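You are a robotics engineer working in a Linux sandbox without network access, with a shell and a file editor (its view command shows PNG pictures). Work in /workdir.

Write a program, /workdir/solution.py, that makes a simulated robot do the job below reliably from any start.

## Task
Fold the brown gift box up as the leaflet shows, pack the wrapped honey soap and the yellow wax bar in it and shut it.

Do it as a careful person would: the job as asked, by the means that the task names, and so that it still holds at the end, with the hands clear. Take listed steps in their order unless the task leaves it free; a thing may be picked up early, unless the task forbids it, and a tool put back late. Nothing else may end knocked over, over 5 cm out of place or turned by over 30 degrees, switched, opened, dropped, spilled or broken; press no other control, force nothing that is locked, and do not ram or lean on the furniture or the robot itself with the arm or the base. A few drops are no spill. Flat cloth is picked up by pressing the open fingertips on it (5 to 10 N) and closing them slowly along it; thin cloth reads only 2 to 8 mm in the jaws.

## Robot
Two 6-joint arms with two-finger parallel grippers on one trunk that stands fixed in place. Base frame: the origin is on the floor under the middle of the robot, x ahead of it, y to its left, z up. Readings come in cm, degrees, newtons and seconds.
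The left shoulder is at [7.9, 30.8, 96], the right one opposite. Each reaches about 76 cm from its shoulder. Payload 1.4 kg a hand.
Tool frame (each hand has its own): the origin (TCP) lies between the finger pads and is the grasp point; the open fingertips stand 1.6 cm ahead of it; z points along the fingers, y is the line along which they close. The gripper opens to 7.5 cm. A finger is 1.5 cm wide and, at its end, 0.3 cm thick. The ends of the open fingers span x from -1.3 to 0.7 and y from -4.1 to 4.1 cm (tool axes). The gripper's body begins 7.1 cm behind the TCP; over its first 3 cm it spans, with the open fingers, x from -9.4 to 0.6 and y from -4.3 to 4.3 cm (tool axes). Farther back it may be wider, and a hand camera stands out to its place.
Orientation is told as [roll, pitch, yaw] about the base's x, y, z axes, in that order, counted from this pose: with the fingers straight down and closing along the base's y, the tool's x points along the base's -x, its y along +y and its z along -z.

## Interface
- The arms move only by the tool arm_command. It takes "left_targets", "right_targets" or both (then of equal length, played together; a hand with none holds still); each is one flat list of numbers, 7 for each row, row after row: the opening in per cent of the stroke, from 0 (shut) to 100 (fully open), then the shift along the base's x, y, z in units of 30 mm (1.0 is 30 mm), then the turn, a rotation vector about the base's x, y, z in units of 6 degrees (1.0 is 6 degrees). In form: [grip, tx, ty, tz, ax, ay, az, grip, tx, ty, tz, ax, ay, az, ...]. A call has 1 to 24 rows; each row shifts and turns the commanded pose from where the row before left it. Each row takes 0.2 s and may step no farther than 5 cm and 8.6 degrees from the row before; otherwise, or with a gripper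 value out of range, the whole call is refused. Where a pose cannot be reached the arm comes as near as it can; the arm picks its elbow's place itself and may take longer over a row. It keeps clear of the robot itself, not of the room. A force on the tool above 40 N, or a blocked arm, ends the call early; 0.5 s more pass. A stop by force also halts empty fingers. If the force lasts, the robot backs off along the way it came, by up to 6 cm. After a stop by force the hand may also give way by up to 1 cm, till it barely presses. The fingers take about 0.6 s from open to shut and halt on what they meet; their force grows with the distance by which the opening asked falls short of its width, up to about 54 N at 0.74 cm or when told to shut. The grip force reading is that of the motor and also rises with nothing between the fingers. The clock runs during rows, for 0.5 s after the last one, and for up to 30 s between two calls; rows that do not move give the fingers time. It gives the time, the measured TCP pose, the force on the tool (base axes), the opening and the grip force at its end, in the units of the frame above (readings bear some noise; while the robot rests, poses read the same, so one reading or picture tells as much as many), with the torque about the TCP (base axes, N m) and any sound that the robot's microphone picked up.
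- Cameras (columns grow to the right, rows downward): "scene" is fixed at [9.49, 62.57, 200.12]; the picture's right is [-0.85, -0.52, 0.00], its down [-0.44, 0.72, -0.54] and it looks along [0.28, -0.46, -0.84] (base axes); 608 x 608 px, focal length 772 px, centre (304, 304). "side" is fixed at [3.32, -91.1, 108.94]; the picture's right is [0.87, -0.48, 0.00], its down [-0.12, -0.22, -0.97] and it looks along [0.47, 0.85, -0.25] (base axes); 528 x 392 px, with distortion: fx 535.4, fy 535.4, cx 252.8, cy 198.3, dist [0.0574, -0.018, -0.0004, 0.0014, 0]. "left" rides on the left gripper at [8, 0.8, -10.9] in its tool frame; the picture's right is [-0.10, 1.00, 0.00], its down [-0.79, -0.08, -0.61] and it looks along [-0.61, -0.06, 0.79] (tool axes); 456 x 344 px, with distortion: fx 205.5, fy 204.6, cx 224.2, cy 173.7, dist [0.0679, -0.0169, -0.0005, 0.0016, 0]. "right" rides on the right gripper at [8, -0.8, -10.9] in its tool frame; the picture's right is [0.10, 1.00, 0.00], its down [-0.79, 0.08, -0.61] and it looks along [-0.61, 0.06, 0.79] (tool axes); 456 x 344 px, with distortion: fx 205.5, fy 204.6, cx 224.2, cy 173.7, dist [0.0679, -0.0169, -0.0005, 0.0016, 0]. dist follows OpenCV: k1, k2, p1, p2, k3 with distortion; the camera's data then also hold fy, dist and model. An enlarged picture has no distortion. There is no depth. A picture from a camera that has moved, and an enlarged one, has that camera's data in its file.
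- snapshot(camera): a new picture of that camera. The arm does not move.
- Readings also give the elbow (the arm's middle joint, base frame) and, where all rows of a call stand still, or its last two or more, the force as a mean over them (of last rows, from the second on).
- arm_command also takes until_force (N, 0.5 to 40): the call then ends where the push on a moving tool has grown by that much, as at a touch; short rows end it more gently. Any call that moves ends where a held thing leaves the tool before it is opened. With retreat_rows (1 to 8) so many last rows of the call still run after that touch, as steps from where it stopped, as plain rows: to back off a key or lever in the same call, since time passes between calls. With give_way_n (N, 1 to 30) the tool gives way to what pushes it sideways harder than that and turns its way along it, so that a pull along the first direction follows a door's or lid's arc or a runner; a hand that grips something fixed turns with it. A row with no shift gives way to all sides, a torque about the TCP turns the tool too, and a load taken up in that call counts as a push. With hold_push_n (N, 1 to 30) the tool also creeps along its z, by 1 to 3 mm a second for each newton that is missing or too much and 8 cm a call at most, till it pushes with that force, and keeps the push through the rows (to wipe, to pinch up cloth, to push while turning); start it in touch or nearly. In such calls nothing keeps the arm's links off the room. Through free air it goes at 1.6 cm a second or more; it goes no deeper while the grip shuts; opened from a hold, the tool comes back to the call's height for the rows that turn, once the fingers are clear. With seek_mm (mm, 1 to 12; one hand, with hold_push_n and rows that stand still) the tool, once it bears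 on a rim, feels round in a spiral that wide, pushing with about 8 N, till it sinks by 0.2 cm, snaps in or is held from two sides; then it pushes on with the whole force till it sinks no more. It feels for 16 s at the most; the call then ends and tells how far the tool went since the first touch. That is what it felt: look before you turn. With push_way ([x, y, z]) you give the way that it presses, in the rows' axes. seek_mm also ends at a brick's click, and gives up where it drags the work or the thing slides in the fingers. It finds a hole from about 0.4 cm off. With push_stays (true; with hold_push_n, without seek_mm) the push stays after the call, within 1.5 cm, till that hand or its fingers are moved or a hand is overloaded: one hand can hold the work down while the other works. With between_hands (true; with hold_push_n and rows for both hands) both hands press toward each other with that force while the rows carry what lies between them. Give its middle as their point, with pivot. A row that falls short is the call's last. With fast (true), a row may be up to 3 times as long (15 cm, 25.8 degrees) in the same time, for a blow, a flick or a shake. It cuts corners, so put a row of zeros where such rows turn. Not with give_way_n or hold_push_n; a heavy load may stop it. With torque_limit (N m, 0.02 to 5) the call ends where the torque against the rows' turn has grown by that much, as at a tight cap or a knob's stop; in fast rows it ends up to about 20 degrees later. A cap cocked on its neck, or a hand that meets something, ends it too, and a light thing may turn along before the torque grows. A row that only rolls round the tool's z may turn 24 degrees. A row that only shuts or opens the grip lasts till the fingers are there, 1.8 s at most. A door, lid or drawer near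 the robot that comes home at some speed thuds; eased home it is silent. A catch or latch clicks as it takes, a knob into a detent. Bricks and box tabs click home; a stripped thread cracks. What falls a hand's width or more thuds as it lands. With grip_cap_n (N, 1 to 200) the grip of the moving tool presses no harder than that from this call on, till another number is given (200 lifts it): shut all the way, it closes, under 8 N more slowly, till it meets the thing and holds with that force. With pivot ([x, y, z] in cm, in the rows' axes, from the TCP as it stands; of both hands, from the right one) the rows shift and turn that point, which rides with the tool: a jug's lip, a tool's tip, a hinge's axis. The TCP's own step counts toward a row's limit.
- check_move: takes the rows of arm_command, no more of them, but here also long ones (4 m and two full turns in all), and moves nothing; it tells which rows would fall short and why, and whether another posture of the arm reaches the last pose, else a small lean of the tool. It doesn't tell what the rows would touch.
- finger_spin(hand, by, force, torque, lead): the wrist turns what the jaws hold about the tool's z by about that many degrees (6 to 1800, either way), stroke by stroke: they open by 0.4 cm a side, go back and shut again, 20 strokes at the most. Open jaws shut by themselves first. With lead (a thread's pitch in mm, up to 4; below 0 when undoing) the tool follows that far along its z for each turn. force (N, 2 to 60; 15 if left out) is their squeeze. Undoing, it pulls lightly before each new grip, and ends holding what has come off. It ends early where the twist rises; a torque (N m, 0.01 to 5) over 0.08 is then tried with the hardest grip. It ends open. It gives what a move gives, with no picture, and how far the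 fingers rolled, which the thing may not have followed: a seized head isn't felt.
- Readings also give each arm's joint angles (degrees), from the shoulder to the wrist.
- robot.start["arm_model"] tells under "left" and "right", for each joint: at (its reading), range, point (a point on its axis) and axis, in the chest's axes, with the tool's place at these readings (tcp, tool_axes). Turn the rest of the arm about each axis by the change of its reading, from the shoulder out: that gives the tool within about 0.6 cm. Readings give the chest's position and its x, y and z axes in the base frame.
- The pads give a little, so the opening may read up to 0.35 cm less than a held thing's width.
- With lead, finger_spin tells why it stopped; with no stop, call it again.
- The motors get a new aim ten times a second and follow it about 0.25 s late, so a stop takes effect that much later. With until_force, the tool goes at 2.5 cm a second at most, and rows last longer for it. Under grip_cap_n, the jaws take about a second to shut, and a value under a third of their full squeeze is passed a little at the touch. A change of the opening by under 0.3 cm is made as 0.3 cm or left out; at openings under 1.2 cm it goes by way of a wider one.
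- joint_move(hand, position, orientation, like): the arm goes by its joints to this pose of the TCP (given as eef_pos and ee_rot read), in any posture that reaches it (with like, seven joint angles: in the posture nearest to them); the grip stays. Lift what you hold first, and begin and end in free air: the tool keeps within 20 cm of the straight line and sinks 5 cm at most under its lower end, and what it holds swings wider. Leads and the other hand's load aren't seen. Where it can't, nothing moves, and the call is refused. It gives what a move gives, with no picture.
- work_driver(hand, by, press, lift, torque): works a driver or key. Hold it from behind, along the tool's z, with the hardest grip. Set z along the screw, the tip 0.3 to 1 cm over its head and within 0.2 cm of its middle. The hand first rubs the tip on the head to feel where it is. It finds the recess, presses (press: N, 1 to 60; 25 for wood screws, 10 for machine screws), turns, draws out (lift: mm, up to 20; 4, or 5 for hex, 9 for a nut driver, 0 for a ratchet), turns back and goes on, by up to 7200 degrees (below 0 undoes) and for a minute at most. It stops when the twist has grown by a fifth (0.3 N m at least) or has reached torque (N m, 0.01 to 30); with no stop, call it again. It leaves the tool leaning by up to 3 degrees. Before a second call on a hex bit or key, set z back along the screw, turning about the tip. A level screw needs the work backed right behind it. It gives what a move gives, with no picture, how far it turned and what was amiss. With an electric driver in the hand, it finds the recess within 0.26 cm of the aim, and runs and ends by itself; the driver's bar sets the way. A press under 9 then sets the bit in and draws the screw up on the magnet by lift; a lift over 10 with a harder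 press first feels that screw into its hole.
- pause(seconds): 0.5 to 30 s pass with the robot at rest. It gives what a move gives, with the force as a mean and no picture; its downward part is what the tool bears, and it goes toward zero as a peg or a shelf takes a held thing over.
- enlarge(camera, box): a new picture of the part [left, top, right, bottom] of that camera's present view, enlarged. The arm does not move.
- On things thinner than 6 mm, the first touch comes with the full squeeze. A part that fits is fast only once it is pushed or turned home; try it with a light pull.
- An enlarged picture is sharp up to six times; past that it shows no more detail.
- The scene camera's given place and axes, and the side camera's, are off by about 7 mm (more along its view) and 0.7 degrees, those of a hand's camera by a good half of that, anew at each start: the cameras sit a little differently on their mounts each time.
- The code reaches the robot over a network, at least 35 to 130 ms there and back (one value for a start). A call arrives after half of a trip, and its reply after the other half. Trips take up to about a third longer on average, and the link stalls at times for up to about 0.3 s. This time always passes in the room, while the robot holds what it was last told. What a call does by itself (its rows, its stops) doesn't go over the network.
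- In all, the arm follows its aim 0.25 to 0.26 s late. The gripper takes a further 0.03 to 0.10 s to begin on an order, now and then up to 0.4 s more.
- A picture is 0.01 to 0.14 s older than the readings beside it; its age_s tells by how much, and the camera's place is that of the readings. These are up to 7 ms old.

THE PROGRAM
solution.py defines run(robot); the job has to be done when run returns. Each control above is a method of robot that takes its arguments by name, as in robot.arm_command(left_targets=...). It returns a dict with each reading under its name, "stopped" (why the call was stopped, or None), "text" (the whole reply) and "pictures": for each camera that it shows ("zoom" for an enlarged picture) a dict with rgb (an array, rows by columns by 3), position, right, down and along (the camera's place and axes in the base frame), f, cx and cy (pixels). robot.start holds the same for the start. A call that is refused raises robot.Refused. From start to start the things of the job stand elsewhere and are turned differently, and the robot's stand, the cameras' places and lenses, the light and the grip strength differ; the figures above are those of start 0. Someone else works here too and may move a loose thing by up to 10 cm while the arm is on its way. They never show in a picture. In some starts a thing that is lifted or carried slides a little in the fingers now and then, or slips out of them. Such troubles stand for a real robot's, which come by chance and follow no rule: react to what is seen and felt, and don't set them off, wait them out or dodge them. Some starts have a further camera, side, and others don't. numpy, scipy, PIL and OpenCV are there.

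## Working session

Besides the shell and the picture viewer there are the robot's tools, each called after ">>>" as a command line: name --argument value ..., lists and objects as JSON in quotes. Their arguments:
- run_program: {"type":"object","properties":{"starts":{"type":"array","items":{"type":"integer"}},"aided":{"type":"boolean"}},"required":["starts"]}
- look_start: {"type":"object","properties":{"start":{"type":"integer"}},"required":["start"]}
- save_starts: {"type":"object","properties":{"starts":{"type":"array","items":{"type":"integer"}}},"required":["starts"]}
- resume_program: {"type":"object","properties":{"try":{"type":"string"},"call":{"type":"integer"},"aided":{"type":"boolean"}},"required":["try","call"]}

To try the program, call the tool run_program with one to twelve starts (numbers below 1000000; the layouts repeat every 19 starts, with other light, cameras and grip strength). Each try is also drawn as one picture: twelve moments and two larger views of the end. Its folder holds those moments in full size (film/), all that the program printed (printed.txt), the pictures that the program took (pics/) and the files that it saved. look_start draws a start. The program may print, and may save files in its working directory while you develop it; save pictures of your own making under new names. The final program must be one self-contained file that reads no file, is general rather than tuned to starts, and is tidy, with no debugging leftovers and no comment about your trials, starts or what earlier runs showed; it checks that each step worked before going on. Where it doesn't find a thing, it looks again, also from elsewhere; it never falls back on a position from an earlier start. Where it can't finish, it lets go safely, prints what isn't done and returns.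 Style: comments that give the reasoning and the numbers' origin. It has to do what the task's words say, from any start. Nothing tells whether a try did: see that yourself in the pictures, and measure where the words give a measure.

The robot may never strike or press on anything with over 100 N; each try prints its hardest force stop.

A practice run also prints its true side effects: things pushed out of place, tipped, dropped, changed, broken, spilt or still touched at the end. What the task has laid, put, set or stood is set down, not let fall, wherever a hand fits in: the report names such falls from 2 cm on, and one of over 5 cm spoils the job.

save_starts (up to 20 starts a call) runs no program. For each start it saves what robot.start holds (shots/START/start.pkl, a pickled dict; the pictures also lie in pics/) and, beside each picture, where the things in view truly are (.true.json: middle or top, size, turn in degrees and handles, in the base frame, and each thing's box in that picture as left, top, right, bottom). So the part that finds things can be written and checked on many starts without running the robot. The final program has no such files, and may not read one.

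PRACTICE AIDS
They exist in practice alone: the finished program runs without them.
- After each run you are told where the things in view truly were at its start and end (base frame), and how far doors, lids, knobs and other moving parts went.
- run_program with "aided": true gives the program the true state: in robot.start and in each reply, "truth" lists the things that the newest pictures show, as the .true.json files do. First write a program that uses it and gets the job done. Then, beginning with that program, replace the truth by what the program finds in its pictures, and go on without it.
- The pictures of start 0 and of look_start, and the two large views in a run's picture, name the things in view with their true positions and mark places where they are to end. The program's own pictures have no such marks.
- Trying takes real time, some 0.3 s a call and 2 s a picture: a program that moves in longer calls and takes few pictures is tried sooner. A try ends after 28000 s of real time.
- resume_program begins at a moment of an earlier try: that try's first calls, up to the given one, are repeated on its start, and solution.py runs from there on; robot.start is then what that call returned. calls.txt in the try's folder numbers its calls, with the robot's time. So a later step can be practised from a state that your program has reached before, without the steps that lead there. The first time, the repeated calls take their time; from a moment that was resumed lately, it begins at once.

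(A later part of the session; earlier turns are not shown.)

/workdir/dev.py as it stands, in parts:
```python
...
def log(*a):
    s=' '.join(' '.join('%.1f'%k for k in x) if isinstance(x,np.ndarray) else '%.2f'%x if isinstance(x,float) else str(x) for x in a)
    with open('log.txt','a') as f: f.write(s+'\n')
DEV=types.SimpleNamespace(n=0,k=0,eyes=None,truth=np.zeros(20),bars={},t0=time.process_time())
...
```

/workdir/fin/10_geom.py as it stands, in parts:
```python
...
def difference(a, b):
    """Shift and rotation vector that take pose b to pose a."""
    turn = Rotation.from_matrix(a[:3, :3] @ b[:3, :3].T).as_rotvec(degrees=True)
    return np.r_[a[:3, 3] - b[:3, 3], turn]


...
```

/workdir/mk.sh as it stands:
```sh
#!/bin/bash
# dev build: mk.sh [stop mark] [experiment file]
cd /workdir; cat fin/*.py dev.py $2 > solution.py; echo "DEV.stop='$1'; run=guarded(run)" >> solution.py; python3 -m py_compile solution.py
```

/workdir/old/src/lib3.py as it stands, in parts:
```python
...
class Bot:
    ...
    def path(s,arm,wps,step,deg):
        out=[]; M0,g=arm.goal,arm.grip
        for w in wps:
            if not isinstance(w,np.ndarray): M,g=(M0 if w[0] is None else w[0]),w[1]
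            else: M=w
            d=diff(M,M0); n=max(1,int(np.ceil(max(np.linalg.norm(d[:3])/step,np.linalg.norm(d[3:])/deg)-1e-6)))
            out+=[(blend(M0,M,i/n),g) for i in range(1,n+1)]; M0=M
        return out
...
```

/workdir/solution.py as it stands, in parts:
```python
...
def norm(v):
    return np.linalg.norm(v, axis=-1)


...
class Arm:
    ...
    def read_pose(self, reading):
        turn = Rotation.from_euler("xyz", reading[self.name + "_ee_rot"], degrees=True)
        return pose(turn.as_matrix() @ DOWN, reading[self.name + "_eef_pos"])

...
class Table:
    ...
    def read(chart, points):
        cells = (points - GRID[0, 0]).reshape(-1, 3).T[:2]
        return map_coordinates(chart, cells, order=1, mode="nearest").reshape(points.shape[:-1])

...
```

View /workdir/pics/sheet.png

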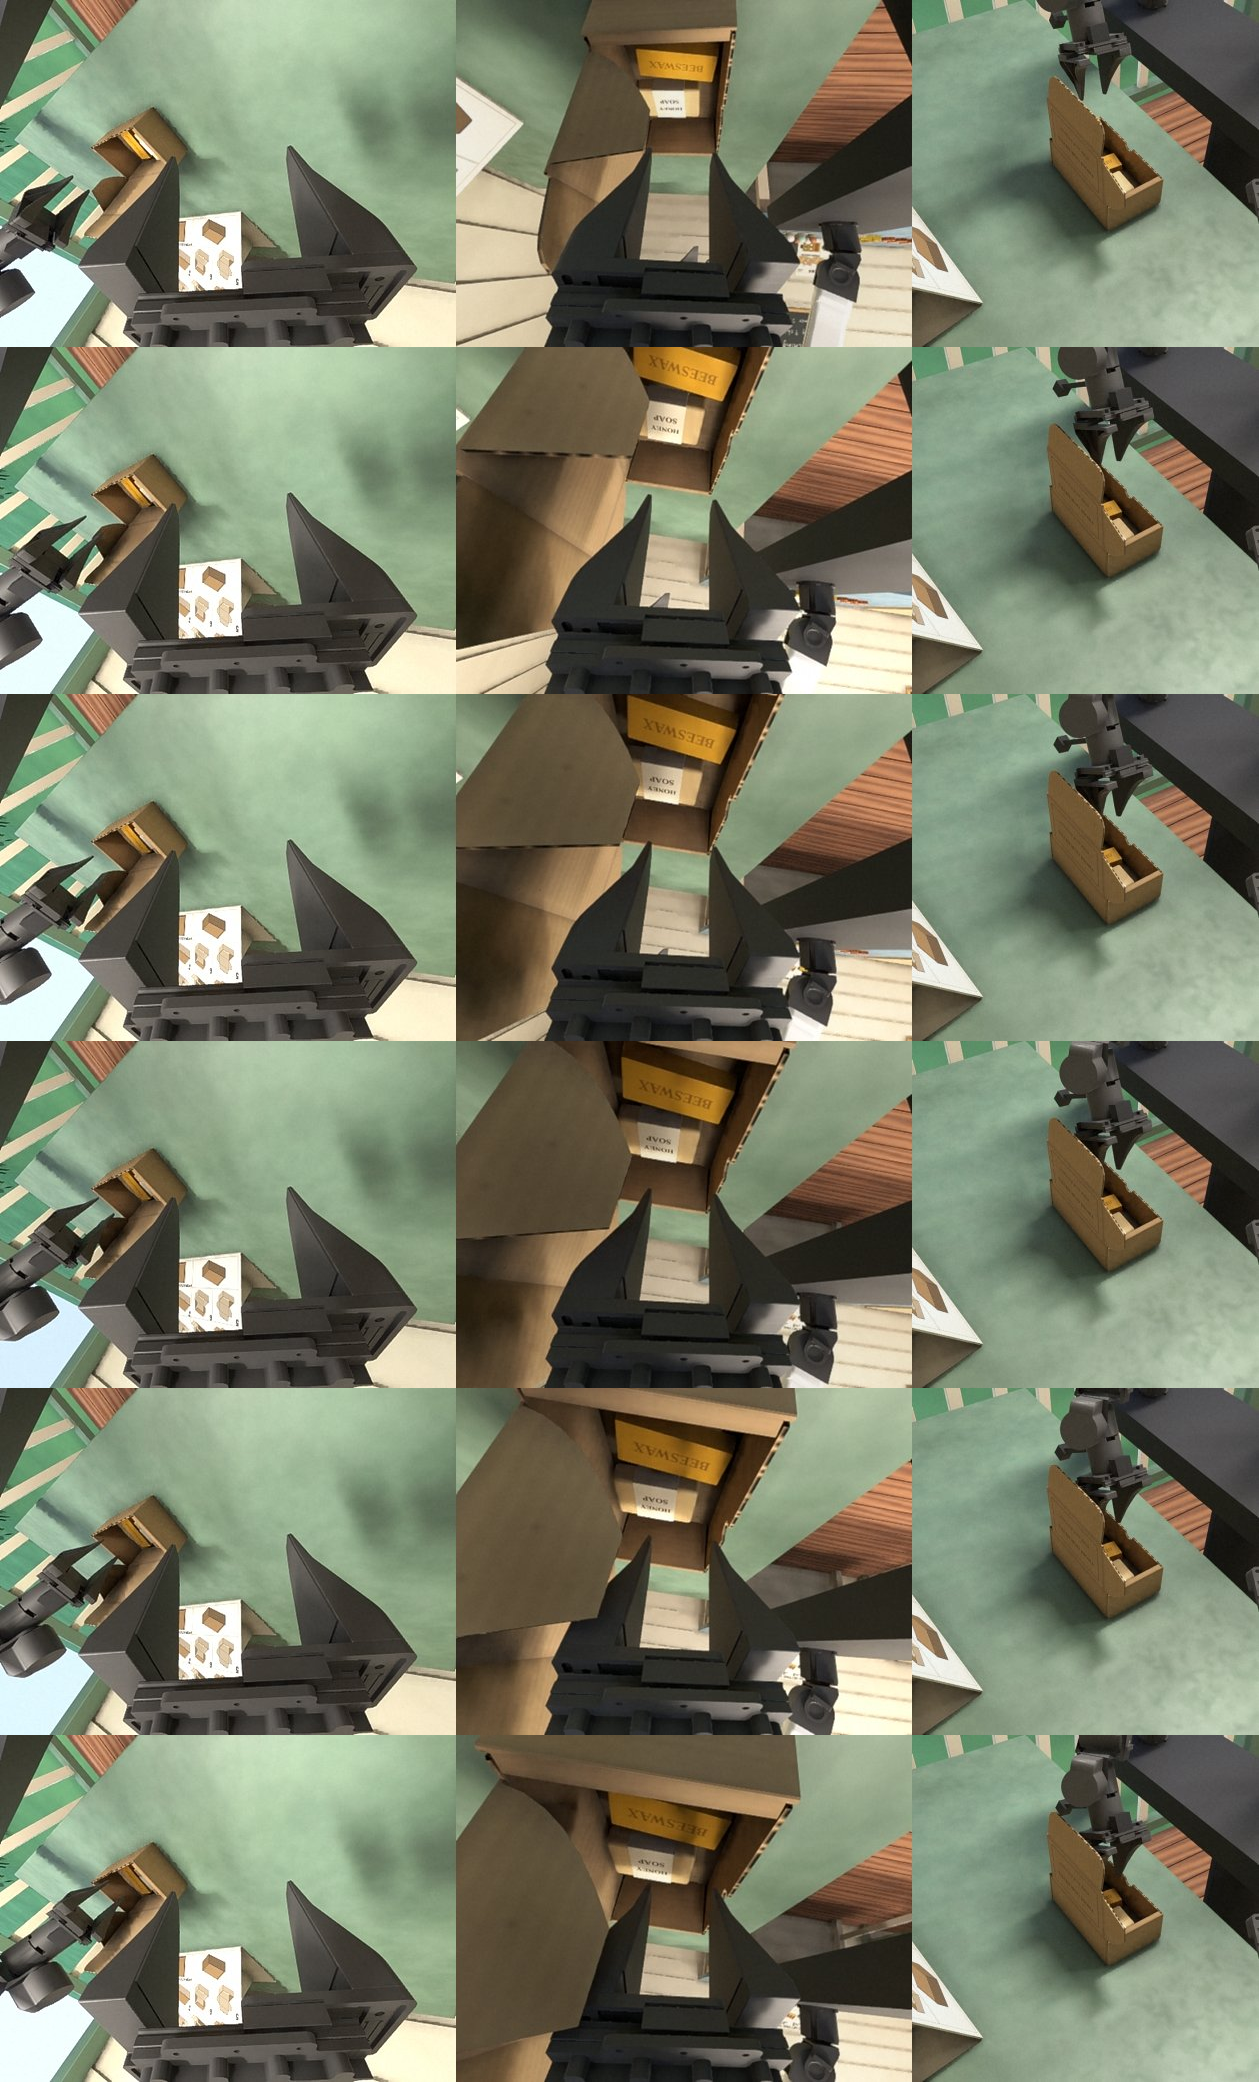

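```bash
cd /workdir && sed -n 52,96p runs/114_start344/log.txt; ls runs/114_start344 | grep -v "fit\|bar\|find" ; ls runs/114_start344/pics | head; cat fin/50_survey.py fin/70_pack.py
```

```text
fit78 c329 lrs q0.93/633 box 37.8 -0.3 -90 (err -0.7 -0.3 -0) front=77 back=67 Rbaea=79[84] Lwi=6[0]
MARK ears call 329 t 613.70 cpu 74
STEP lock the right side 0
fit79 c343 lrs q0.83/452 box 38.0 0.1 -90 (err -0.8 -0.2 -1) front=87[87] back=67[75] Rbaea=78[84] Rou=3[4]
fit80 c350 lrs q0.88/483 box 37.9 -0.0 -89 (err -0.9 -0.3 -0) front=87[87] back=66[75] lid=14[-1] Rou=37 Lbaea=79[85] Lwi=6[0]
fit81 c357 lrs q0.96/491 box 38.0 0.0 -89 (err -0.8 -0.3 -0) front=87[87] back=84[87] lid=5[1]
  lag 362 r 4.5 -3.0 6.8 | -0.8 0.0 0.4
PEEK die 370 38.8 0.3 -89.0 0.0 front=87 back=87 Rfrea=90 Rbaea=90 Rou=90 Rto=99 Rin=59 Lfrea=87 Lbaea=85
die gap 0.86 41.40 -0.3 -0.0 -0.5
  >> 379 heard: click, click
seat 0.92 10.80 -0.2 -0.0 0.0
fit82 c390 lrs q0.95/697 box 38.0 0.1 -89 (err -0.8 -0.2 -0) front=87 back=86 Rbaea=75[90]
fit83 c393 lrs q0.96/696 box 38.0 0.1 -89 (err -0.8 -0.2 -0) front=87 back=86
MARK right call 393 t 721.40 cpu 80
STEP lock the left side 0
fit84 c407 lrs q0.97/443 box 38.4 -0.2 -90 (err -0.7 -0.2 0) Lou=4[5]
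fit85 c414 lrs q0.96/478 box 38.4 -0.2 -90 (err -0.7 -0.2 -0) Lfrea=81[87] Lou=39
  lag 419 l -4.5 -3.0 6.8 | 0.6 0.2 0.4
PEEK die 427 39.1 0.0 -90.0 0.0 front=90 back=88 Rfrea=90 Rbaea=90 Rou=90 Rto=81 Rin=98 Lfrea=90 Lbaea=90 Lou=90 Lto=99 Lin=60
  >> 429 heard: click, click
die gap 0.86 55.20 0.0 0.0 -0.3
seat 0.94 9.20 0.3 0.4 0.2
fit86 c447 lrs q0.98/681 box 41.3 2.8 -88 (err -0.7 -0.2 -0) Lfrea=80[90] Lbaea=82[90]
fit87 c450 lrs q0.98/665 box 41.3 2.8 -88 (err -0.7 -0.2 0) front=89 back=87
MARK tray call 450 t 810.60 cpu 83
STEP pack the soap and the wax bar 0
fit88 c464 lrs q0.94/421 box 38.2 -0.0 -90 (err -0.7 -0.2 -1)
fit89 c471 lrs q0.98/704 box 38.2 -0.0 -90 (err -0.7 -0.2 -1)
bar91 c474 soap l q0.99 at 39.9 39.0 1.0 180 (err -0.8 -0.1 0.0 0)
fit92 c486 lrs q0.94/486 box 38.2 -0.0 -90 (err -0.7 -0.2 -1)
fit93 c501 lrs q0.97/674 box 38.2 -0.0 -90 (err -0.7 -0.2 -1)
bar95 c503 soap slr q0.92 at 39.0 2.5 1.3 179 (err -0.7 -0.4 0.0 -1)
fit96 c506 lrs q0.98/700 box 38.2 -0.0 -90 (err -0.7 -0.2 -1)
STEP pack the soap and the wax bar 1
bar98 c509 wax  r q1.00 at 40.1 -39.1 0.8 1 (err -1.0 -0.8 0.0 1)
fit99 c522 lrs q0.93/460 box 38.2 -0.0 -90 (err -0.7 -0.2 -1)
fit100 c537 lrs q0.91/605 box 39.4 -0.7 -82 (err -0.7 -0.3 -0)
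bar102 c539 soap srl q0.92 at 40.0 2.8 1.3 -173 (err -0.8 -0.1 0.0 1)
bar104 c539 wax  srl q0.95 at 39.6 -3.2 1.1 1 (err -0.6 -0.3 0.0 1)
fit105 c542 lrs q0.98/632 box 39.5 -0.6 -82 (err -0.6 -0.2 -0)
MARK packed call 542 t 938.40 cpu 86
STEP fold the right wing 0
fit106 c555 lrs q0.94/437 box 37.8 0.0 -89 (err -0.7 -0.3 -0 tilt 2)
fit107 c559 lrs q0.95/408 box 37.8 0.2 -89 (err -0.6 -0.2 -0)
  lag 562 r 12.1 5.8 11.1 | 0.7 1.0 -1.3
calls.txt
film
film.png
log.txt
peek0208_b140.jpg
peek0241_f140.jpg
peek0370_die.jpg
peek0427_die.jpg
peek0621_mishap.jpg
peek0641_mishap.jpg
peek0661_mishap.jpg
peek0682_mishap.jpg
peek0703_mishap.jpg
peek0724_mishap.jpg
peek0745_mishap.jpg
pics
printed.txt
solution.py
state_A.key
state_A.pkl
state_B.key
state_B.pkl
state_back.key
state_back.pkl
state_ears.key
state_ears.pkl
state_earsR.key
state_earsR.pkl
state_front.key
state_front.pkl
state_packed.key
state_packed.pkl
state_right.key
state_right.pkl
state_tray.key
state_tray.pkl
state_wingR.key
state_wingR.pkl
000_left.json
000_left.png
000_right.json
000_right.png
000_scene.json
000_scene.png
000_side.json
000_side.png
003_zoom.json
003_zoom.png
# ======================================================================================
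# The survey: measure the arms' errors on the flat blank and map the table.
# ======================================================================================

# Poses of the left hand, mirrored for the right: the fingertips' x, y and height, the lean
# toward its own side, the lean back toward the robot, and the fins' turn from straight ahead
# toward the middle. They differ enough in every joint to tell the errors apart.
ASIDE = (34, 36, 19, 25, 0, 25)
SURVEY = ((34, 14, 17, 10, 10, 45), (36, 5, 14, 20, 0, 0), (33, 3, 12, 5, -5, -40),
          (42, 0, 13, 12, 30, 0), (41, 10, 12, 50, 5, -10), (38, 18, 11, 64, 0, 5),
          (34, 16, 13, 35, 0, 60), (32, 10, 14, 15, 10, 95), (44, 18, 15, 25, 30, 30),
          (33, 36, 17, 0, 0, 70), (45, 32, 19, 5, 25, 0))
# From these the hand sees its own side of the table and stays clear of a box that stands up.
SIDE_VIEWS = ((27, 34, 19, 0, -15, 0), (42, 36, 19, 0, 15, 0), (36, 24, 19, 15, 0, 10),
              (30, 28, 19, 0, 0, 90))


def leaning(arm, side=0, back=0, turn=0):
    return rot(X, -arm.side * side) @ rot(Y, -back) @ rot(Z, -arm.side * turn) @ DOWN


def hand_pose(arm, x, y, height, *lean):
    return tool_at(np.array([x, arm.side * y, TABLE + height]), leaning(arm, *lean))


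def park(hands, *arms):
    """Out of the scene camera's way, with the hand's camera on the middle of the table."""
    for arm in arms:
        hands.travel(arm, To(hand_pose(arm, *ASIDE), OPEN, ZERO, TIP))
        if arm.stopped:
            log("recount", arm.name, hands.lag(arm))  #DEV
            if norm(hands.lag(arm)) > 0.3:
                arm.recount(hands.reading)
            arm.stopped = False


def survey(hands, eyes, moved):
    """Find the flat blank, calibrate on it, and return the pictures that were taken."""
    pictures = []
    park(hands, *hands.arms)
    for arm in hands.arms:
        pictures.append(eyes.shoot("scene", np.array([45, 0, TABLE]), 60))
        own = []
        for place in SURVEY:
            hands.travel(arm, hand_pose(arm, *place))
            own.append(eyes.shoot(arm.name))
        used = 0
        for picture in pictures[-1:] + own:
            if eyes.absorb([picture], moved):
                moved, used = 0.01, used + 1
        if used < 6:
            raise Trouble("the flat blank was not found")
        eyes.measure_fingertips(arm, own)
        pictures += own
        park(hands, arm)
    pictures.append(eyes.shoot("scene"))
    eyes.absorb(pictures[-1:], moved)
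    eyes.relocate(pictures)
    return pictures


# ======================================================================================
# Packing. The bars lie side by side, front to back, clear of the wings and the tuck.
# ======================================================================================

def packed(job, bar):
    """The wings come down as far in as u = 7.1, the tuck as far as v = -4.7."""
    if bar not in job.laid_in:
        return False
    u, v = footprint(bar, job.laid_in[bar]).T
    return np.abs(u).max() < 6.9 and v.min() > -4.7 and v.max() < WALL + 1


def slot_for(job, bar):
    """The u at which to lay a bar: on the side where it comes from, unless that is taken.
    It leaves 2 cm between the bars, for a finger."""
    taken = [place[0, 3] for other, place in job.laid_in.items() if other is not bar]
    return -np.sign(taken[0] if taken else nearer_arm(job.hands, bar).side) * (5.35 - bar.size[1] / 2)


def note_if_inside(job, bar):
    if in_box(job, bar):
        job.laid_in[bar] = inverse(job.eyes.box) @ bar.pose


def follow_box(job):
    for bar, place in job.laid_in.items():
        bar.pose = job.eyes.box @ place


def check_contents(job, arm):
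    """See where the bars that were laid in lie now."""
    pictures = peer_into_box(job, arm)
    follow_box(job)
    for bar in list(job.laid_in):
        del job.laid_in[bar]
        if not bar.find(pictures, job.eyes.shape, within=12):
            look_for(job, bar)
        note_if_inside(job, bar)


def pack(job):
    """Lay the next bar in, or lay one again that lies badly."""
    hands, eyes = job.hands, job.eyes
    put_back(job)
    follow_box(job)
    bar = next(bar for bar in job.bars if not packed(job, bar))
    job.laid_in.pop(bar, None)
    slot, side, inside = slot_for(job, bar), nearer_arm(hands, bar).side, in_box(job, bar)
    if not inside and (np.abs(footprint(bar, inverse(eyes.box) @ bar.pose)) - (SIDE, WALL)).max(axis=1).min() < 5:
        return draw_aside(job, bar)     # there is no room for a finger between it and the box

    def way(grasp):
        """Low over the table till near the box, over its side wall, and down its middle."""
        return [eyes.box @ pose(rot(Z, 90 if grasp[1, 1] > 0 else -90), (u, v, w + bar.size[2] / 2))
                for u, v, w in ((-side * 21, -1.5, 1), (-side * 19, -1.5, 8.3), (slot, -1.5, 8.3), (slot, 0, 7.8),
                                (slot, 0, 1.2), (slot, 0.35, 0.8), (slot, 0.35, CARD))]

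    def onward(grasp):
        return [shifted(bar.pose, Z)] + way(grasp)[4 * inside:]

    held = pick_up(job, bar, PACKING_LEANS, onward, bar.size[1] + 1.4 if inside else OPEN)
    if not held and inside:
        raise Trouble(f"the {bar.name} lies so that the hand cannot take it again")
    if not held:
        return set_aside(job, bar)
    arm, grasp = held
    carry(job, arm, bar, grasp, onward(grasp)[:2], 2)
    if not inside:
        eyes.glance()       # someone may have moved the box meanwhile
        carry(job, arm, bar, grasp, way(grasp)[1:4], 2)
    carry(job, arm, bar, grasp, way(grasp)[4:6], 1)
    carry(job, arm, bar, grasp, way(grasp)[6:], 0.3)
    arm.trail = []
    hands.grip(arm, bar.size[1] + 1)
    note_if_inside(job, bar)
    hands.travel(arm, *[place @ grasp for place in way(grasp)[4:0:-1]], step=1.5)
    check_contents(job, arm)
    eyes.look()
```

```bash
cd /workdir && cat > /tmp/chk.py <<'E'
import pickle,glob,sys,os,numpy as np
os.chdir('/tmp')
src=open('/workdir/solution.py').read()
g={'__name__':'sol'}; exec(src,g)
class R: is_robot=True
for run in sys.argv[1:]:
  for d in sorted(glob.glob('/workdir/runs/%s*'%run)):
    out=[]
    for m in g['MARKS']:
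        f=d+'/state_%s.pkl'%m
        if not os.path.exists(f): continue
        try: job=g['restore'](R(),f[14:])
        except Exception as e: out.append(m+'?'); continue
        v=[g['difference'](a.aim.command,a.read_pose(job.hands.reading)) for a in job.hands.arms]
        out.append('%s %.1f/%.0f %.1f/%.0f'%(m[:3],*[np.linalg.norm(x[s]) for x in v for s in (slice(0,3),slice(3,6))]))
    print(d[14:],' | '.join(out))
E
python /tmp/chk.py 114 103 100
```

```text
114_start341 A 0.1/0 0.1/0 | bac 0.3/0 0.2/0 | fro 0.2/0 0.5/1 | B 0.2/0 0.2/0 | ear 0.2/0 0.4/0 | ear 0.3/0 0.3/0 | rig 0.1/0 0.3/0 | tra 0.2/1 0.1/0 | pac 0.1/1 0.1/1 | win 0.2/0 0.3/1 | win 0.2/1 0.2/1 | tuc 0.1/0 0.2/0 | shu 0.2/0 0.2/0
114_start344 A 0.3/0 0.0/0 | bac 0.2/0 0.1/0 | fro 0.2/1 0.5/1 | B 0.2/0 0.3/0 | ear 0.2/0 0.3/1 | ear 0.4/0 0.1/0 | rig 0.3/1 0.3/1 | tra 0.3/0 4.9/9 | pac 0.2/0 4.9/9 | win 0.4/0 5.0/9
114_start348 A 0.1/0 0.1/0 | bac 0.1/1 0.3/1 | fro 0.4/1 0.2/0 | B 0.2/1 0.1/0 | ear 0.1/0 0.2/0 | ear 0.3/1 0.2/0 | rig 0.1/0 0.1/1 | tra 0.2/1 0.1/0 | pac 0.2/1 0.1/1 | win 0.0/1 0.2/1 | win 0.1/0 0.1/0 | tuc 0.1/1 0.2/0 | shu 0.1/1 0.3/0
114_start349 A 0.2/0 0.1/0 | bac 0.4/1 0.2/0 | fro 0.4/1 0.4/0 | B 0.4/1 0.2/0 | ear 0.2/0 0.3/1 | ear 0.4/1 0.2/0 | rig 0.1/0 0.2/0 | tra 0.2/1 0.2/0 | pac 0.2/1 0.2/0 | win 0.2/1 0.4/1 | win 0.3/0 0.2/0 | tuc 0.2/0 0.4/0 | shu 0.2/0 0.4/0
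114_start350 A 0.1/0 0.1/0 | bac 0.3/0 0.2/1 | fro 0.3/1 0.3/1 | B 0.2/0 0.2/1 | ear 0.1/0 0.3/1 | ear 0.3/1 0.2/0 | rig 0.3/1 0.1/1 | tra 0.5/0 0.1/1 | pac 0.4/0 0.1/1 | win 0.2/0 0.2/1 | win 0.4/1 0.2/1 | tuc 0.3/1 0.3/0 | shu 0.3/1 0.3/0
114_start351 
114_start352 A 0.1/0 0.1/0 | bac 0.2/0 0.4/0 | fro 0.4/1 0.2/1 | B 0.3/1 0.2/0 | ear 0.2/0 0.2/1 | ear 0.4/1 0.2/0 | rig 0.1/0 0.1/0 | tra 0.2/0 0.3/1 | pac 0.3/1 0.3/1 | win 0.4/1 0.5/1 | win 0.2/1 0.4/1 | tuc 0.3/1 0.3/1 | shu 0.3/0 0.3/0
114_start353 
114_start354 A 0.1/0 0.1/0 | bac 0.2/0 0.3/0 | fro 0.4/1 0.2/0 | B 0.2/0 0.2/0 | ear 0.5/0 0.2/1 | ear 0.2/1 0.2/0 | rig 0.2/1 0.1/1 | tra 0.4/0 0.2/0 | pac 0.4/1 0.3/0 | win 0.2/1 0.2/0 | win 0.3/1 0.3/0 | tuc 0.3/1 0.2/0 | shu 0.2/0 0.6/0
114_start355 A 0.2/0 0.1/0 | bac 0.3/1 0.2/0 | fro 0.3/0 0.3/0 | B 0.2/0 0.3/1 | ear 0.3/0 0.7/1 | ear 0.3/1 0.1/0 | rig 0.2/1 0.5/1 | tra 0.2/0 0.4/1 | pac 0.1/1 0.4/1 | win 0.4/0 0.5/1 | win 0.5/1 0.4/1 | tuc 0.2/0 0.4/1 | shu 0.2/0 0.5/0
103_start338 A 0.1/0 0.2/0 | bac 0.2/0 0.3/1 | fro 0.4/1 0.4/0 | B 0.2/0 0.4/0 | ear 0.2/0 0.3/0 | ear 0.4/1 0.2/0 | rig 0.2/0 0.1/1 | tra 0.2/0 0.3/1 | pac 0.2/0 0.1/1 | win 0.3/0 0.3/1 | win 0.1/1 0.2/1 | tuc 0.2/1 0.4/1 | shu 0.2/0 0.2/1
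103_start339 A 0.3/1 0.2/0 | bac 0.1/1 0.2/0 | fro 0.3/0 0.4/1 | B 0.2/0 0.3/0 | ear 0.2/1 0.4/0 | ear 0.1/0 0.2/0 | rig 0.2/1 0.1/0 | tra 0.2/1 0.3/0 | pac 0.2/1 0.1/0 | win 0.2/1 0.2/1 | win 0.3/1 0.3/0 | tuc 0.3/1 0.2/1 | shu 0.2/1 0.3/0
103_start340 A 0.3/0 0.1/0 | bac 0.2/0 0.1/1 | fro 0.2/0 0.3/1 | B 0.1/0 0.2/0 | ear 0.2/0 0.3/0 | ear 0.4/1 0.2/0 | rig 0.1/1 0.2/0 | tra 0.1/0 0.1/0 | pac 0.1/1 0.4/1 | win 0.3/1 0.6/0 | win 0.3/1 0.4/0 | tuc 0.5/1 0.4/0 | shu 0.4/1 0.6/0
103_start341 A 0.2/0 0.0/1 | bac 0.4/1 0.4/0 | fro 0.2/0 0.4/0 | B 0.1/0 0.2/1 | ear 0.1/0 0.4/1 | ear 0.3/0 0.0/0 | rig 0.1/0 0.1/0 | tra 0.1/1 0.3/0 | pac 0.2/1 0.2/1 | win 0.2/0 0.3/0 | win 0.2/0 0.0/0 | tuc 0.2/1 0.2/0 | shu 0.1/1 0.3/0
103_start342 A 0.1/0 0.1/0 | bac 0.1/0 0.4/1 | fro 0.5/1 0.4/1 | B 0.2/0 0.3/0 | ear 0.1/0 0.3/1 | ear 0.3/1 0.2/0 | rig 0.2/1 0.2/0 | tra 0.2/0 0.1/1 | pac 0.2/1 0.3/1 | win 0.2/0 0.1/1 | win 0.1/1 0.1/1 | tuc 0.2/1 0.3/1 | shu 0.1/0 0.2/1
103_start343 A 0.1/0 0.2/0 | bac 0.2/0 0.1/0 | fro 0.2/0 0.4/0 | B 0.2/0 0.2/1 | ear 0.2/0 0.4/1 | ear 0.3/0 0.2/0 | rig 0.1/0 0.2/0 | tra 0.1/0 0.1/0 | pac 0.2/0 0.1/1 | win 0.1/0 0.3/1 | win 0.2/0 0.3/0 | tuc 0.3/0 0.3/1 | shu 0.2/0 0.2/0
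103_start344 A 0.3/0 0.0/0 | bac 0.3/0 0.2/0 | fro 0.3/1 0.4/1 | B 0.2/0 0.2/0 | ear 0.2/0 0.2/1 | ear 0.3/1 0.3/0
103_start345 A 0.2/0 0.2/0 | bac 0.3/1 0.2/1 | fro 0.4/0 0.3/0 | B 0.2/1 0.2/0 | ear 0.4/0 0.2/1 | ear 0.6/1 0.1/0 | rig 0.2/1 0.4/1 | tra 0.3/1 0.2/0 | pac 0.2/1 0.2/1 | win 0.2/1 0.2/0 | win 0.3/1 0.4/0 | tuc 0.2/1 0.2/0 | shu 0.4/1 0.2/0
103_start346 
103_start347 A 0.2/0 0.2/0 | bac 0.2/0 0.3/0 | fro 0.4/1 0.1/1 | B 0.1/1 0.2/1 | ear 0.1/0 0.2/1 | ear 0.3/1 0.3/0 | rig 0.1/0 0.2/0 | tra 0.1/1 0.1/0 | pac 0.3/0 0.3/1 | win 0.2/0 0.4/1 | win 0.1/1 0.3/0 | tuc 0.2/0 0.3/1 | shu 0.3/0 0.2/0
100_start328 A 0.1/0 0.1/0 | bac 0.3/1 0.3/1 | fro 0.5/1 0.1/1 | B 0.1/0 0.1/0 | ear 0.2/1 0.3/1 | ear 0.3/1 0.2/0 | rig 0.1/0 0.1/0 | tra 0.3/1 0.2/1 | pac 0.2/1 0.2/0 | win 0.3/1 0.2/1 | win 0.4/1 0.2/1 | tuc 0.3/1 0.3/0 | shu 0.2/1 0.4/0
100_start329 A 0.3/0 0.2/0 | bac 0.2/0 0.2/1 | fro 0.3/1 0.3/0 | B 0.3/0 0.3/0 | ear 0.4/0 0.4/0 | ear 0.3/0 0.2/1 | rig 0.3/1 0.3/0 | tra 0.1/1 0.2/0 | pac 0.4/1 0.4/1 | win 0.5/1 0.4/0 | win 0.6/1 0.1/0 | tuc 0.4/1 0.2/0 | shu 0.7/1 0.3/0
100_start330 A 0.1/0 0.1/0 | bac 0.2/0 0.2/0 | fro 0.4/1 0.3/1 | B 0.4/1 0.2/1 | ear 0.2/0 0.4/1 | ear 0.4/0 0.1/1 | rig 0.3/0 0.2/1 | tra 0.1/0 0.1/0 | pac 0.2/1 0.3/1 | win 0.2/0 0.2/0 | win 0.1/1 0.3/0 | tuc 0.2/1 0.3/0 | shu 0.1/0 0.2/0
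100_start331 A 0.1/1 0.2/0 | bac 0.1/0 0.2/0 | fro 0.3/0 0.6/1 | B 0.3/0 0.4/1 | ear 0.1/0 0.4/1 | ear 0.2/1 0.3/0 | rig 0.4/0 0.4/0 | tra 0.2/0 0.4/0 | pac 0.3/1 0.2/0 | win 0.2/0 0.4/1 | win 0.3/0 0.5/0 | tuc 0.3/1 0.5/0 | shu 0.3/1 0.2/1
100_start332 A 0.4/0 0.2/0 | bac 0.3/0 0.6/0 | fro 0.2/1 0.3/0 | B 0.3/0 0.3/0 | ear 0.2/0 0.2/1 | ear 0.3/0 0.3/0 | rig 0.4/0 0.2/0 | tra 0.2/0 0.3/0 | pac 0.2/0 0.3/1 | win 0.1/0 0.1/1 | win 0.5/0 0.3/0 | tuc 0.1/1 0.4/1 | shu 0.1/0 0.5/1
100_start333 A 0.2/0 0.2/0 | bac 0.0/0 0.3/1 | fro 0.5/0 0.2/1 | B 0.2/0 0.1/1 | ear 0.1/0 0.1/1 | ear 0.2/0 0.1/1 | rig 0.2/1 0.3/0 | tra 0.3/1 0.2/1 | pac 0.2/1 0.3/1 | win 0.2/0 0.3/1 | win 0.1/0 0.2/1 | tuc 0.1/1 0.3/0 | shu 0.1/0 0.3/0
100_start334 A 0.2/0 0.3/1 | bac 0.3/1 0.3/0 | fro 0.4/1 0.4/1 | B 0.3/1 0.2/1 | ear 0.2/0 0.2/0 | ear 0.2/1 0.2/0 | rig 0.2/0 0.2/0 | tra 0.1/0 0.2/0 | pac 0.4/1 0.3/1 | win 0.3/0 0.3/0 | win 0.3/1 0.2/1 | tuc 0.6/0 0.4/1 | shu 0.6/0 0.3/1
100_start335 A 0.1/0 0.2/0 | bac 0.2/0 0.3/1 | fro 0.3/0 0.2/0
100_start336 A 0.1/0 0.1/0 | bac 0.1/0 0.1/0 | fro 0.2/0 0.3/0 | B 0.2/0 0.1/1 | ear 0.2/0 0.2/0 | ear 0.2/1 0.1/1 | rig 0.1/0 0.1/0 | tra 0.1/0 0.1/0 | pac 0.1/1 0.2/1 | win 0.1/0 0.3/1 | win 0.1/1 0.2/0 | tuc 0.2/1 0.2/0 | shu 0.1/0 0.3/0
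100_start337 A 0.2/0 0.1/0 | bac 0.4/1 0.3/0 | fro 0.6/1 0.5/1 | B 0.6/0 0.3/1 | ear 0.3/0 0.3/1 | ear 0.3/0 0.2/0 | rig 0.3/1 0.2/0 | tra 0.1/1 0.1/0 | pac 0.2/1 0.2/1 | win 0.1/1 0.2/0 | win 0.2/1 0.2/0 | tuc 0.4/1 0.1/0 | shu 0.2/0 0.3/1
```

```bash
cd /workdir && sed -n 425,450p runs/114_start344/calls.txt | tr '\n' ';'; cat > exp/t344.py <<'E'

_dc = dev_call
def dev_call(h, control, r):
    _dc(h, control, r)
    if control == 'arm_command':
        log(DEV.n, r['t'], 'L', difference(h.left.aim.command, h.left.read_pose(r)), '| R', difference(h.right.aim.command, h.right.read_pose(r)), '| F', np.array(r['right_contact_force']), r['right_gripper_width'], r['stopped'], np.array(r['right_joint angles']))
        if norm(difference(h.right.aim.command, h.right.read_pose(r))[:3]) > 3.5 and not getattr(DEV, 'told', 0):
            DEV.told = 1; log(r['text'][:1500])
E
./mk.sh tray exp/t344.py
```

```text
425 781.0 s enlarge;426 781.3 s enlarge;427 781.6 s enlarge;428 783.5 s arm_command;429 785.1 s arm_command;430 786.1 s arm_command;431 787.6 s arm_command;432 789.0 s arm_command;433 790.2 s arm_command;434 791.1 s arm_command;435 792.1 s arm_command;436 794.5 s arm_command;437 796.6 s arm_command;438 797.8 s arm_command;439 800.4 s arm_command;440 803.2 s arm_command;441 804.7 s arm_command;442 805.9 s arm_command;443 807.9 s arm_command;444 810.6 s arm_command;445 810.9 s enlarge;446 811.2 s enlarge;447 811.5 s enlarge;448 812.2 s enlarge;449 812.5 s enlarge;450 812.8 s enlarge;
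```

>>> resume_program --try "114_start344" --call 393 --aided true

```text
start 344: the program ran to its end; ended at 802 s after 58 calls; force stops 0; side effects: none; picture: runs/116_start344/film.png
truly, at the start (base frame, cm): brown gift box middle [37.4, -2.8, 74.1], turned -103.0 degrees; wrapped honey soap middle [39.5, 24.8, 75.0], turned -9.0 degrees; brown gift box inside top [37.8, -2.9, 74.3], turned -103.0 degrees; yellow wax bar middle [48.8, -34.9, 74.8], turned 13.0 degrees; brown gift box left front ear middle [31.7, 10.2, 74.1], turned to -0.0 degrees (shut 90.0, open 0.0); brown gift box right inner wall middle [33.2, -21.7, 74.1], turned to 0.0 degrees (shut 90.0, open 0.0); brown gift box right wall top middle [33.9, -18.4, 74.1], turned to 0.0 degrees (shut 90.0, open 0.0); brown gift box left outer wall middle [40.2, 9.4, 74.1], turned to -0.0 degrees (shut 90.0, open 0.0); brown gift box right outer wall middle [34.7, -15.0, 74.1], turned to -0.0 degrees (shut 90.0, open 0.0); brown gift box left wall top middle [40.9, 12.8, 74.1], turned to 0.0 degrees (shut 90.0, open 0.0); brown gift box right back ear middle [43.1, -15.7, 74.1], turned to 0.0 degrees (shut 90.0, open 0.0); brown gift box left inner wall middle [41.7, 16.2, 74.1], turned to 0.0 degrees (shut 90.0, open 0.0); brown gift box front wall middle [29.1, -0.9, 74.1], turned to 0.0 degrees (shut 90.0, open 0.0); brown gift box right front ear middle [26.7, -12.0, 74.1], turned to -0.0 degrees (shut 90.0, open 0.0); brown gift box left back ear middle [48.1, 6.5, 74.1], turned to 0.0 degrees (shut 90.0, open 0.0); brown gift box right lid wing middle [51.7, -16.8, 74.1], turned to 0.0 degrees (shut 90.0, open 0.0)
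truly, at the end (base frame, cm): brown gift box middle [39.1, 0.2, 74.1], turned -90.0 degrees; wrapped honey soap middle [40.7, 39.1, 75.0], turned 0.0 degrees; brown gift box inside top [39.5, 0.2, 74.3], turned -90.0 degrees; yellow wax bar middle [41.1, -38.3, 74.8], turned 0.0 degrees; brown gift box left lid wing middle [44.7, 10.7, 85.7], turned to 0.1 degrees (shut 90.0, open 0.0); brown gift box right lid wing middle [44.7, -10.3, 85.7], turned to 1.2 degrees (shut 90.0, open 0.0); brown gift box left wall top middle [39.0, 9.2, 80.5], turned to 82.9 degrees (shut 90.0, open 0.0); brown gift box right wall top middle [39.1, -8.8, 80.5], turned to 81.0 degrees (shut 90.0, open 0.0); brown gift box left outer wall middle [39.0, 9.5, 77.3], turned to 89.6 degrees (shut 90.0, open 0.0); brown gift box right outer wall middle [39.1, -9.2, 77.3], turned to 89.6 degrees (shut 90.0, open 0.0); brown gift box left front ear middle [36.0, 9.2, 77.2], turned to 89.5 degrees (shut 90.0, open 0.0); brown gift box right front ear middle [36.1, -8.8, 77.2], turned to 89.5 degrees (shut 90.0, open 0.0); brown gift box left inner wall middle [39.0, 8.8, 77.4], turned to 96.4 degrees (shut 90.0, open 0.0); brown gift box right inner wall middle [39.1, -8.5, 77.5], turned to 98.3 degrees (shut 90.0, open 0.0); brown gift box left back ear middle [42.1, 9.2, 77.2], turned to 89.5 degrees (shut 90.0, open 0.0); brown gift box right back ear middle [42.2, -8.8, 77.2], turned to 89.5 degrees (shut 90.0, open 0.0)
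truly, parts that move: brown gift box left front ear turns from 90 (shut) to 0 (open) degrees: -0 at the start, -8.1 to 145.1 on the way, 89.5 at the end; brown gift box right inner wall turns from 90 (shut) to 0 (open) degrees: 0 at the start, -0.1 to 111.7 on the way, 98.3 at the end; brown gift box right wall top turns from 90 (shut) to 0 (open) degrees: 0 at the start, -0.2 to 99 on the way, 81 at the end; brown gift box left outer wall turns from 90 (shut) to 0 (open) degrees: -0 at the start, -0 to 90.4 on the way, 89.6 at the end; brown gift box right outer wall turns from 90 (shut) to 0 (open) degrees: -0 at the start, -0 to 90.4 on the way, 89.6 at the end; brown gift box left wall top turns from 90 (shut) to 0 (open) degrees: 0 at the start, 0 to 99.4 on the way, 82.9 at the end; brown gift box right back ear turns from 90 (shut) to 0 (open) degrees: 0 at the start, -25.2 to 141.3 on the way, 89.5 at the end; brown gift box left inner wall turns from 90 (shut) to 0 (open) degrees: 0 at the start, 0 to 99.9 on the way, 96.4 at the end
```

```bash
cd /workdir && cut -c1-220 runs/116_start344/log.txt
```

```text
STEP lock the left side 0
394 727.90 L -0.1 0.1 0.2 0.0 0.8 0.1 | R 0.1 0.2 -0.1 0.2 -0.5 0.1 | F -3.8 -2.7 -0.3 3.99 None 39.6 19.3 0.0 109.5 34.8 71.2 -49.8
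395 729.50 L -0.1 0.1 0.2 0.0 0.8 0.1 | R -0.1 0.0 -0.3 -0.2 -0.0 0.0 | F 1.0 -1.0 1.1 3.99 None 39.8 27.2 0.0 116.3 19.6 71.3 -49.6
396 730.30 L -0.1 0.1 0.2 0.0 0.8 0.1 | R -0.0 0.1 -0.3 -0.0 -0.1 -0.1 | F 0.1 -0.3 0.0 3.99 None 40.0 27.4 0.0 116.4 19.5 71.3 -49.6
397 731.10 L -0.1 0.1 0.2 0.0 0.8 0.1 | R -0.0 0.2 -0.2 0.0 -0.1 0.0 | F -1.6 -0.9 0.1 1.99 None 39.8 27.6 0.0 116.3 19.3 71.3 -49.6
398 732.10 L -0.1 0.1 0.2 0.0 0.8 0.1 | R -0.1 0.1 -0.2 -0.1 0.0 0.1 | F -0.8 -0.6 0.5 0.23 None 39.8 27.6 0.0 116.3 19.2 71.3 -49.6
399 732.90 L -0.1 0.1 0.2 0.0 0.8 0.1 | R -0.1 0.1 -0.2 -0.1 0.0 0.1 | F -0.4 -0.2 0.4 0.23 None 39.8 27.6 0.0 116.3 19.2 71.3 -49.6
400 734.60 L -0.1 0.1 0.2 0.0 0.8 0.1 | R -0.1 0.0 -0.2 0.3 0.3 0.3 | F -2.6 -1.3 0.6 0.23 None 35.6 34.5 0.0 99.1 40.3 63.6 -52.5
401 736.90 L -0.0 -0.2 -0.1 -0.3 0.2 0.3 | R -0.1 0.0 -0.2 0.3 0.4 0.2 | F -1.9 -0.3 -0.1 0.23 None 35.6 34.5 0.0 99.1 40.3 63.6 -52.5
402 738.00 L -0.2 -0.2 0.1 -0.5 0.2 0.2 | R -0.1 0.0 -0.2 0.2 0.4 0.2 | F -1.2 -0.2 0.5 0.23 None 35.6 34.5 0.0 99.1 40.3 63.6 -52.5
403 739.60 L -0.2 -0.6 0.4 -0.7 0.4 -0.5 | R -0.1 0.4 -0.2 0.9 0.1 0.5 | F -0.7 -0.9 0.6 0.23 None 35.4 34.5 0.0 99.1 40.8 64.0 -52.5
404 742.20 L -0.2 -0.5 0.4 -0.8 0.4 -0.2 | R -3.0 -2.7 -2.9 -6.6 5.3 -0.1 | F 1.0 -0.2 13.4 0.23 None 39.4 28.0 0.0 116.0 19.8 71.5 -49.6
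t: 742.2
left_eef_pos: [35.13, 23.18, 75.32]
left_ee_rot: [-48.3, -3.4, 1.5]
left_contact_force: [1.6, 2.5, -0.9]
left_torque: [-0.06, 0.03, 0.03]
left_gripper_width: 0.0
left_grip_force: 42.6
left_joint angles: [-9.9, 43.5, 0.0, 117.5, 25.1, 41.9, -12.6]
left_elbow: [25.9, 33.5, 115.19]
right_eef_pos: [33.77, -4.46, 78.95]
right_ee_rot: [-0.9, -24.4, 91.9]
right_contact_force: [1.0, -0.2, 13.4]
right_torque: [0.21, 0.06, -0.01]
right_gripper_width: 0.23
right_grip_force: 54.9
right_joint angles: [39.4, 28.0, 0.0, 116.0, 19.8, 71.5, -49.6]
right_elbow: [17.09, -20.92, 119.3]
right joints allow a turn about the tool's z of: [180.0, -60.0]
chest position: [-0.02, 0.0, 96.0]
chest axes: [[1.0, 0.0, 0.0001], [0.0, 1.0, 0.0], [-0.0001, 0.0, 1.0]]
fit84 c407 lrs q0.96/443 box 38.4 -0.2 -90 (err -0.8 -0.2 0 tilt 1) Lou=4[4]
408 746.00 L -0.1 -0.5 0.7 -1.5 0.2 0.2 | R -3.0 -2.7 -2.9 -6.6 5.3 -0.1 | F 1.5 -0.2 12.7 0.23 None 39.4 28.0 0.0 116.0 19.8 71.5 -49.6
409 749.40 L 0.0 -0.3 0.5 -0.5 -0.5 -0.0 | R -3.0 -2.7 -2.9 -6.6 5.3 -0.1 | F 0.9 0.3 13.2 0.23 None 39.4 28.0 0.0 116.0 19.8 71.5 -49.6
410 751.10 L 0.0 -0.3 0.4 -0.4 -0.3 -0.1 | R -3.0 -2.7 -2.9 -6.6 5.3 -0.1 | F 1.6 1.1 12.6 0.23 None 39.4 28.0 0.0 116.0 19.8 71.5 -49.6
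411 755.20 L 0.0 0.1 0.4 0.2 -0.5 -0.3 | R -3.0 -2.7 -2.9 -6.6 5.3 -0.1 | F 1.4 -0.1 12.5 0.23 None 39.4 28.0 0.0 116.0 19.8 71.5 -49.6
fit85 c414 lrs q0.95/485 box 38.5 -0.2 -90 (err -0.7 -0.2 0) Lfrea=81[87] Lou=37
415 758.50 L -0.0 -0.1 0.3 -0.2 -0.3 -0.2 | R -3.0 -2.7 -2.9 -6.6 5.3 -0.1 | F 0.5 1.3 13.1 0.23 None 39.4 28.0 0.0 116.0 19.8 71.5 -49.6
416 762.10 L 0.0 -0.3 0.4 -0.4 -0.5 0.0 | R -3.0 -2.7 -2.9 -6.6 5.3 -0.1 | F 1.2 0.9 13.9 0.23 None 39.4 28.0 0.0 116.1 19.8 71.5 -49.6
417 764.30 L -0.1 -0.3 0.2 -0.5 -0.1 -0.1 | R -3.0 -2.7 -2.9 -6.6 5.3 -0.1 | F 0.2 -0.4 12.2 0.23 None 39.4 28.0 0.0 116.1 19.8 71.5 -49.6
418 765.90 L -0.3 0.2 -0.2 1.2 0.1 -0.0 | R -3.0 -2.7 -2.9 -6.6 5.3 -0.1 | F 1.0 0.8 13.5 0.23 None 39.4 28.0 0.0 116.1 19.7 71.5 -49.6
419 767.70 L -0.7 0.6 -0.5 1.6 1.5 -0.0 | R -3.0 -2.7 -2.9 -6.6 5.3 -0.1 | F 2.3 0.4 13.9 0.23 None 39.4 27.9 0.0 116.1 19.7 71.5 -49.6
  lag 419 l -4.5 -3.0 6.8 | 0.7 0.2 0.4
420 768.70 L -0.8 0.8 -1.1 2.3 1.5 0.0 | R -3.0 -2.7 -2.9 -6.6 5.3 -0.1 | F 0.2 0.7 12.5 0.23 None 39.4 27.9 0.0 116.1 19.7 71.5 -49.6
421 769.70 L -0.5 0.3 -0.6 0.6 0.9 0.1 | R -3.0 -2.7 -2.9 -6.6 5.3 -0.1 | F 1.4 0.8 12.9 0.23 None 39.4 27.9 0.0 116.1 19.7 71.5 -49.6
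422 770.70 L -0.3 0.4 -0.5 0.5 0.8 0.2 | R -3.0 -2.7 -2.9 -6.6 5.3 -0.1 | F 0.9 -0.4 11.8 0.23 None 39.4 27.9 0.0 116.1 19.7 71.5 -49.6
423 771.70 L -0.2 0.0 -0.6 0.2 0.3 0.3 | R -3.0 -2.7 -2.9 -6.6 5.3 -0.1 | F 0.5 -0.1 12.4 0.23 None 39.4 27.9 0.0 116.1 19.7 71.5 -49.6
424 773.30 L -0.1 0.2 -0.5 0.5 0.4 -0.0 | R -3.0 -2.7 -2.9 -6.6 5.3 -0.1 | F 0.7 -0.6 13.4 0.23 None 39.4 27.9 0.0 116.1 19.7 71.5 -49.6
PEEK die 427 39.2 0.0 -90.0 0.0 front=90 back=88 Rfrea=90 Rbaea=90 Rou=90 Rto=81 Rin=98 Lfrea=90 Lbaea=90 Lou=90 Lto=99 Lin=59
  >> 428 stopped in row 1 (left hand): the held thing left the tool; the commanded pose is now the measured one
428 775.40 L 0.0 0.0 -0.1 0.3 -0.1 -0.0 | R -3.3 -3.0 -3.2 -7.6 5.8 -0.2 | F -0.1 0.5 0.2 0.23 stopped in row 1 (left hand): the held thing left the tool; the commanded pose is now the measured one 39.3 27.7 0.0 116.0 19
429 776.40 L -0.0 -0.0 -0.1 0.2 -0.1 -0.1 | R -3.0 -2.8 -2.9 -6.6 5.8 -0.3 | F 3.8 0.7 16.1 0.23 None 39.8 27.9 0.0 116.3 19.3 71.8 -49.5
  >> 430 heard: click, click
430 777.40 L 0.0 -0.1 -0.1 -0.1 0.1 -0.1 | R -2.9 -2.8 -2.9 -6.5 6.0 -0.3 | F 0.2 -1.3 13.6 0.23 None 39.9 27.7 0.0 116.7 19.0 72.0 -49.5
431 778.20 L 0.0 -0.1 -0.1 -0.1 0.1 -0.1 | R -2.9 -2.8 -2.9 -6.5 6.0 -0.3 | F 0.7 -1.6 14.7 0.23 None 39.9 27.7 0.0 116.7 19.0 72.0 -49.5
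die gap 0.84 55.20 -0.0 -0.0 -0.2
432 779.10 L 0.0 -0.1 -0.1 -0.1 0.1 -0.1 | R -2.9 -2.8 -2.9 -6.5 6.0 -0.3 | F 1.1 -1.1 14.2 0.23 None 39.9 27.7 0.0 116.7 19.0 72.0 -49.5
433 780.40 L 0.1 -0.1 0.3 -0.3 -0.3 0.1 | R -2.9 -2.8 -2.9 -6.5 6.0 -0.3 | F 0.3 -0.5 15.1 0.23 None 39.9 27.7 0.0 116.7 19.0 72.0 -49.5
434 781.40 L 0.1 -0.1 0.3 -0.1 -0.3 0.0 | R -2.9 -2.8 -2.9 -6.5 6.0 -0.3 | F 0.6 -0.4 14.1 0.23 None 39.9 27.7 0.0 116.7 19.0 72.0 -49.5
435 782.10 L 0.1 -0.1 0.3 -0.1 -0.3 0.0 | R -2.9 -2.8 -2.9 -6.5 6.0 -0.3 | F 1.0 -1.3 14.2 0.23 None 39.9 27.7 0.0 116.7 19.0 72.0 -49.5
436 783.40 L 0.1 -0.1 0.4 -0.1 -0.3 0.0 | R -2.9 -2.8 -2.9 -6.5 6.0 -0.3 | F 0.9 -1.5 13.8 0.23 None 39.9 27.7 0.0 116.7 19.0 72.0 -49.5
437 785.60 L -5.6 4.4 -3.4 9.3 11.9 -0.5 | R -2.9 -2.8 -2.9 -6.5 6.0 -0.4 | F 0.3 -0.8 14.5 0.23 None 39.9 27.7 0.0 116.7 18.9 72.0 -49.5
seat 0.94 9.40 0.1 0.2 0.6
438 787.60 L 0.1 -0.1 0.1 -0.0 -0.0 -0.1 | R -2.9 -2.8 -2.9 -6.5 6.0 -0.4 | F 0.0 -2.4 14.8 0.23 None 39.9 27.7 0.0 116.7 19.0 72.0 -49.5
439 788.60 L 0.1 -0.0 0.1 -0.0 -0.1 -0.0 | R -2.9 -2.8 -2.9 -6.5 6.0 -0.4 | F 0.7 -0.5 14.4 0.23 None 39.9 27.7 0.0 116.7 19.0 72.0 -49.5
440 791.20 L 0.1 -0.0 0.3 -0.3 -0.3 -0.0 | R -2.9 -2.8 -2.9 -6.5 6.0 -0.4 | F 0.6 -1.4 14.1 0.23 None 39.9 27.7 0.0 116.7 19.0 72.0 -49.5
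441 793.80 L 0.1 0.1 0.0 -0.6 0.1 -0.1 | R -2.9 -2.8 -2.9 -6.5 6.0 -0.4 | F 1.0 -2.2 14.5 0.23 None 39.9 27.7 0.0 116.6 19.0 72.0 -49.5
recount left 0.1 0.1 0.1
442 795.20 L 0.1 0.1 0.0 -0.7 0.2 -0.1 | R -0.1 0.2 0.1 0.4 0.2 0.3 | F -3.5 -2.7 1.2 0.23 None 39.9 27.5 0.0 116.6 18.7 71.8 -49.3
443 796.20 L 0.1 0.1 0.0 -0.7 0.2 -0.1 | R 0.0 0.1 0.1 0.7 0.3 0.3 | F 0.0 -0.1 0.0 4.03 None 40.2 27.4 0.0 116.6 18.7 72.2 -49.1
444 798.00 L 0.1 0.1 0.0 -0.7 0.2 -0.1 | R 0.4 0.4 0.6 1.4 -0.6 -0.1 | F 4.5 3.1 -1.1 4.03 None 34.7 14.4 0.0 113.8 37.8 70.5 -55.2
445 800.60 L 0.1 0.1 0.0 -0.7 0.2 -0.1 | R 0.5 0.3 0.2 0.2 -0.6 -0.3 | F -3.3 1.6 -1.2 7.50 None -18.9 19.9 0.0 92.1 77.4 68.4 -47.6
recount right 0.5 0.4 0.3
fit86 c448 lrs q0.98/677 box 38.4 -0.0 -90 (err -0.7 -0.2 0) Lfrea=80[90] Lbaea=82[90]
fit87 c451 lrs q0.98/663 box 38.4 -0.0 -90 (err -0.7 -0.2 0) front=89 back=87
MARK tray call 451 t 800.60 cpu 3
END calls 451 cpu 3
```

```bash
cd /workdir && cat > solution.py <<'E'
def run(robot):
    s = robot.start
    print('stopped:', s.get('stopped'))
    print('\n'.join(l for l in s['text'].split('\n') if not l.startswith('truth'))[:1500])
E
```

```text
(no output)
```

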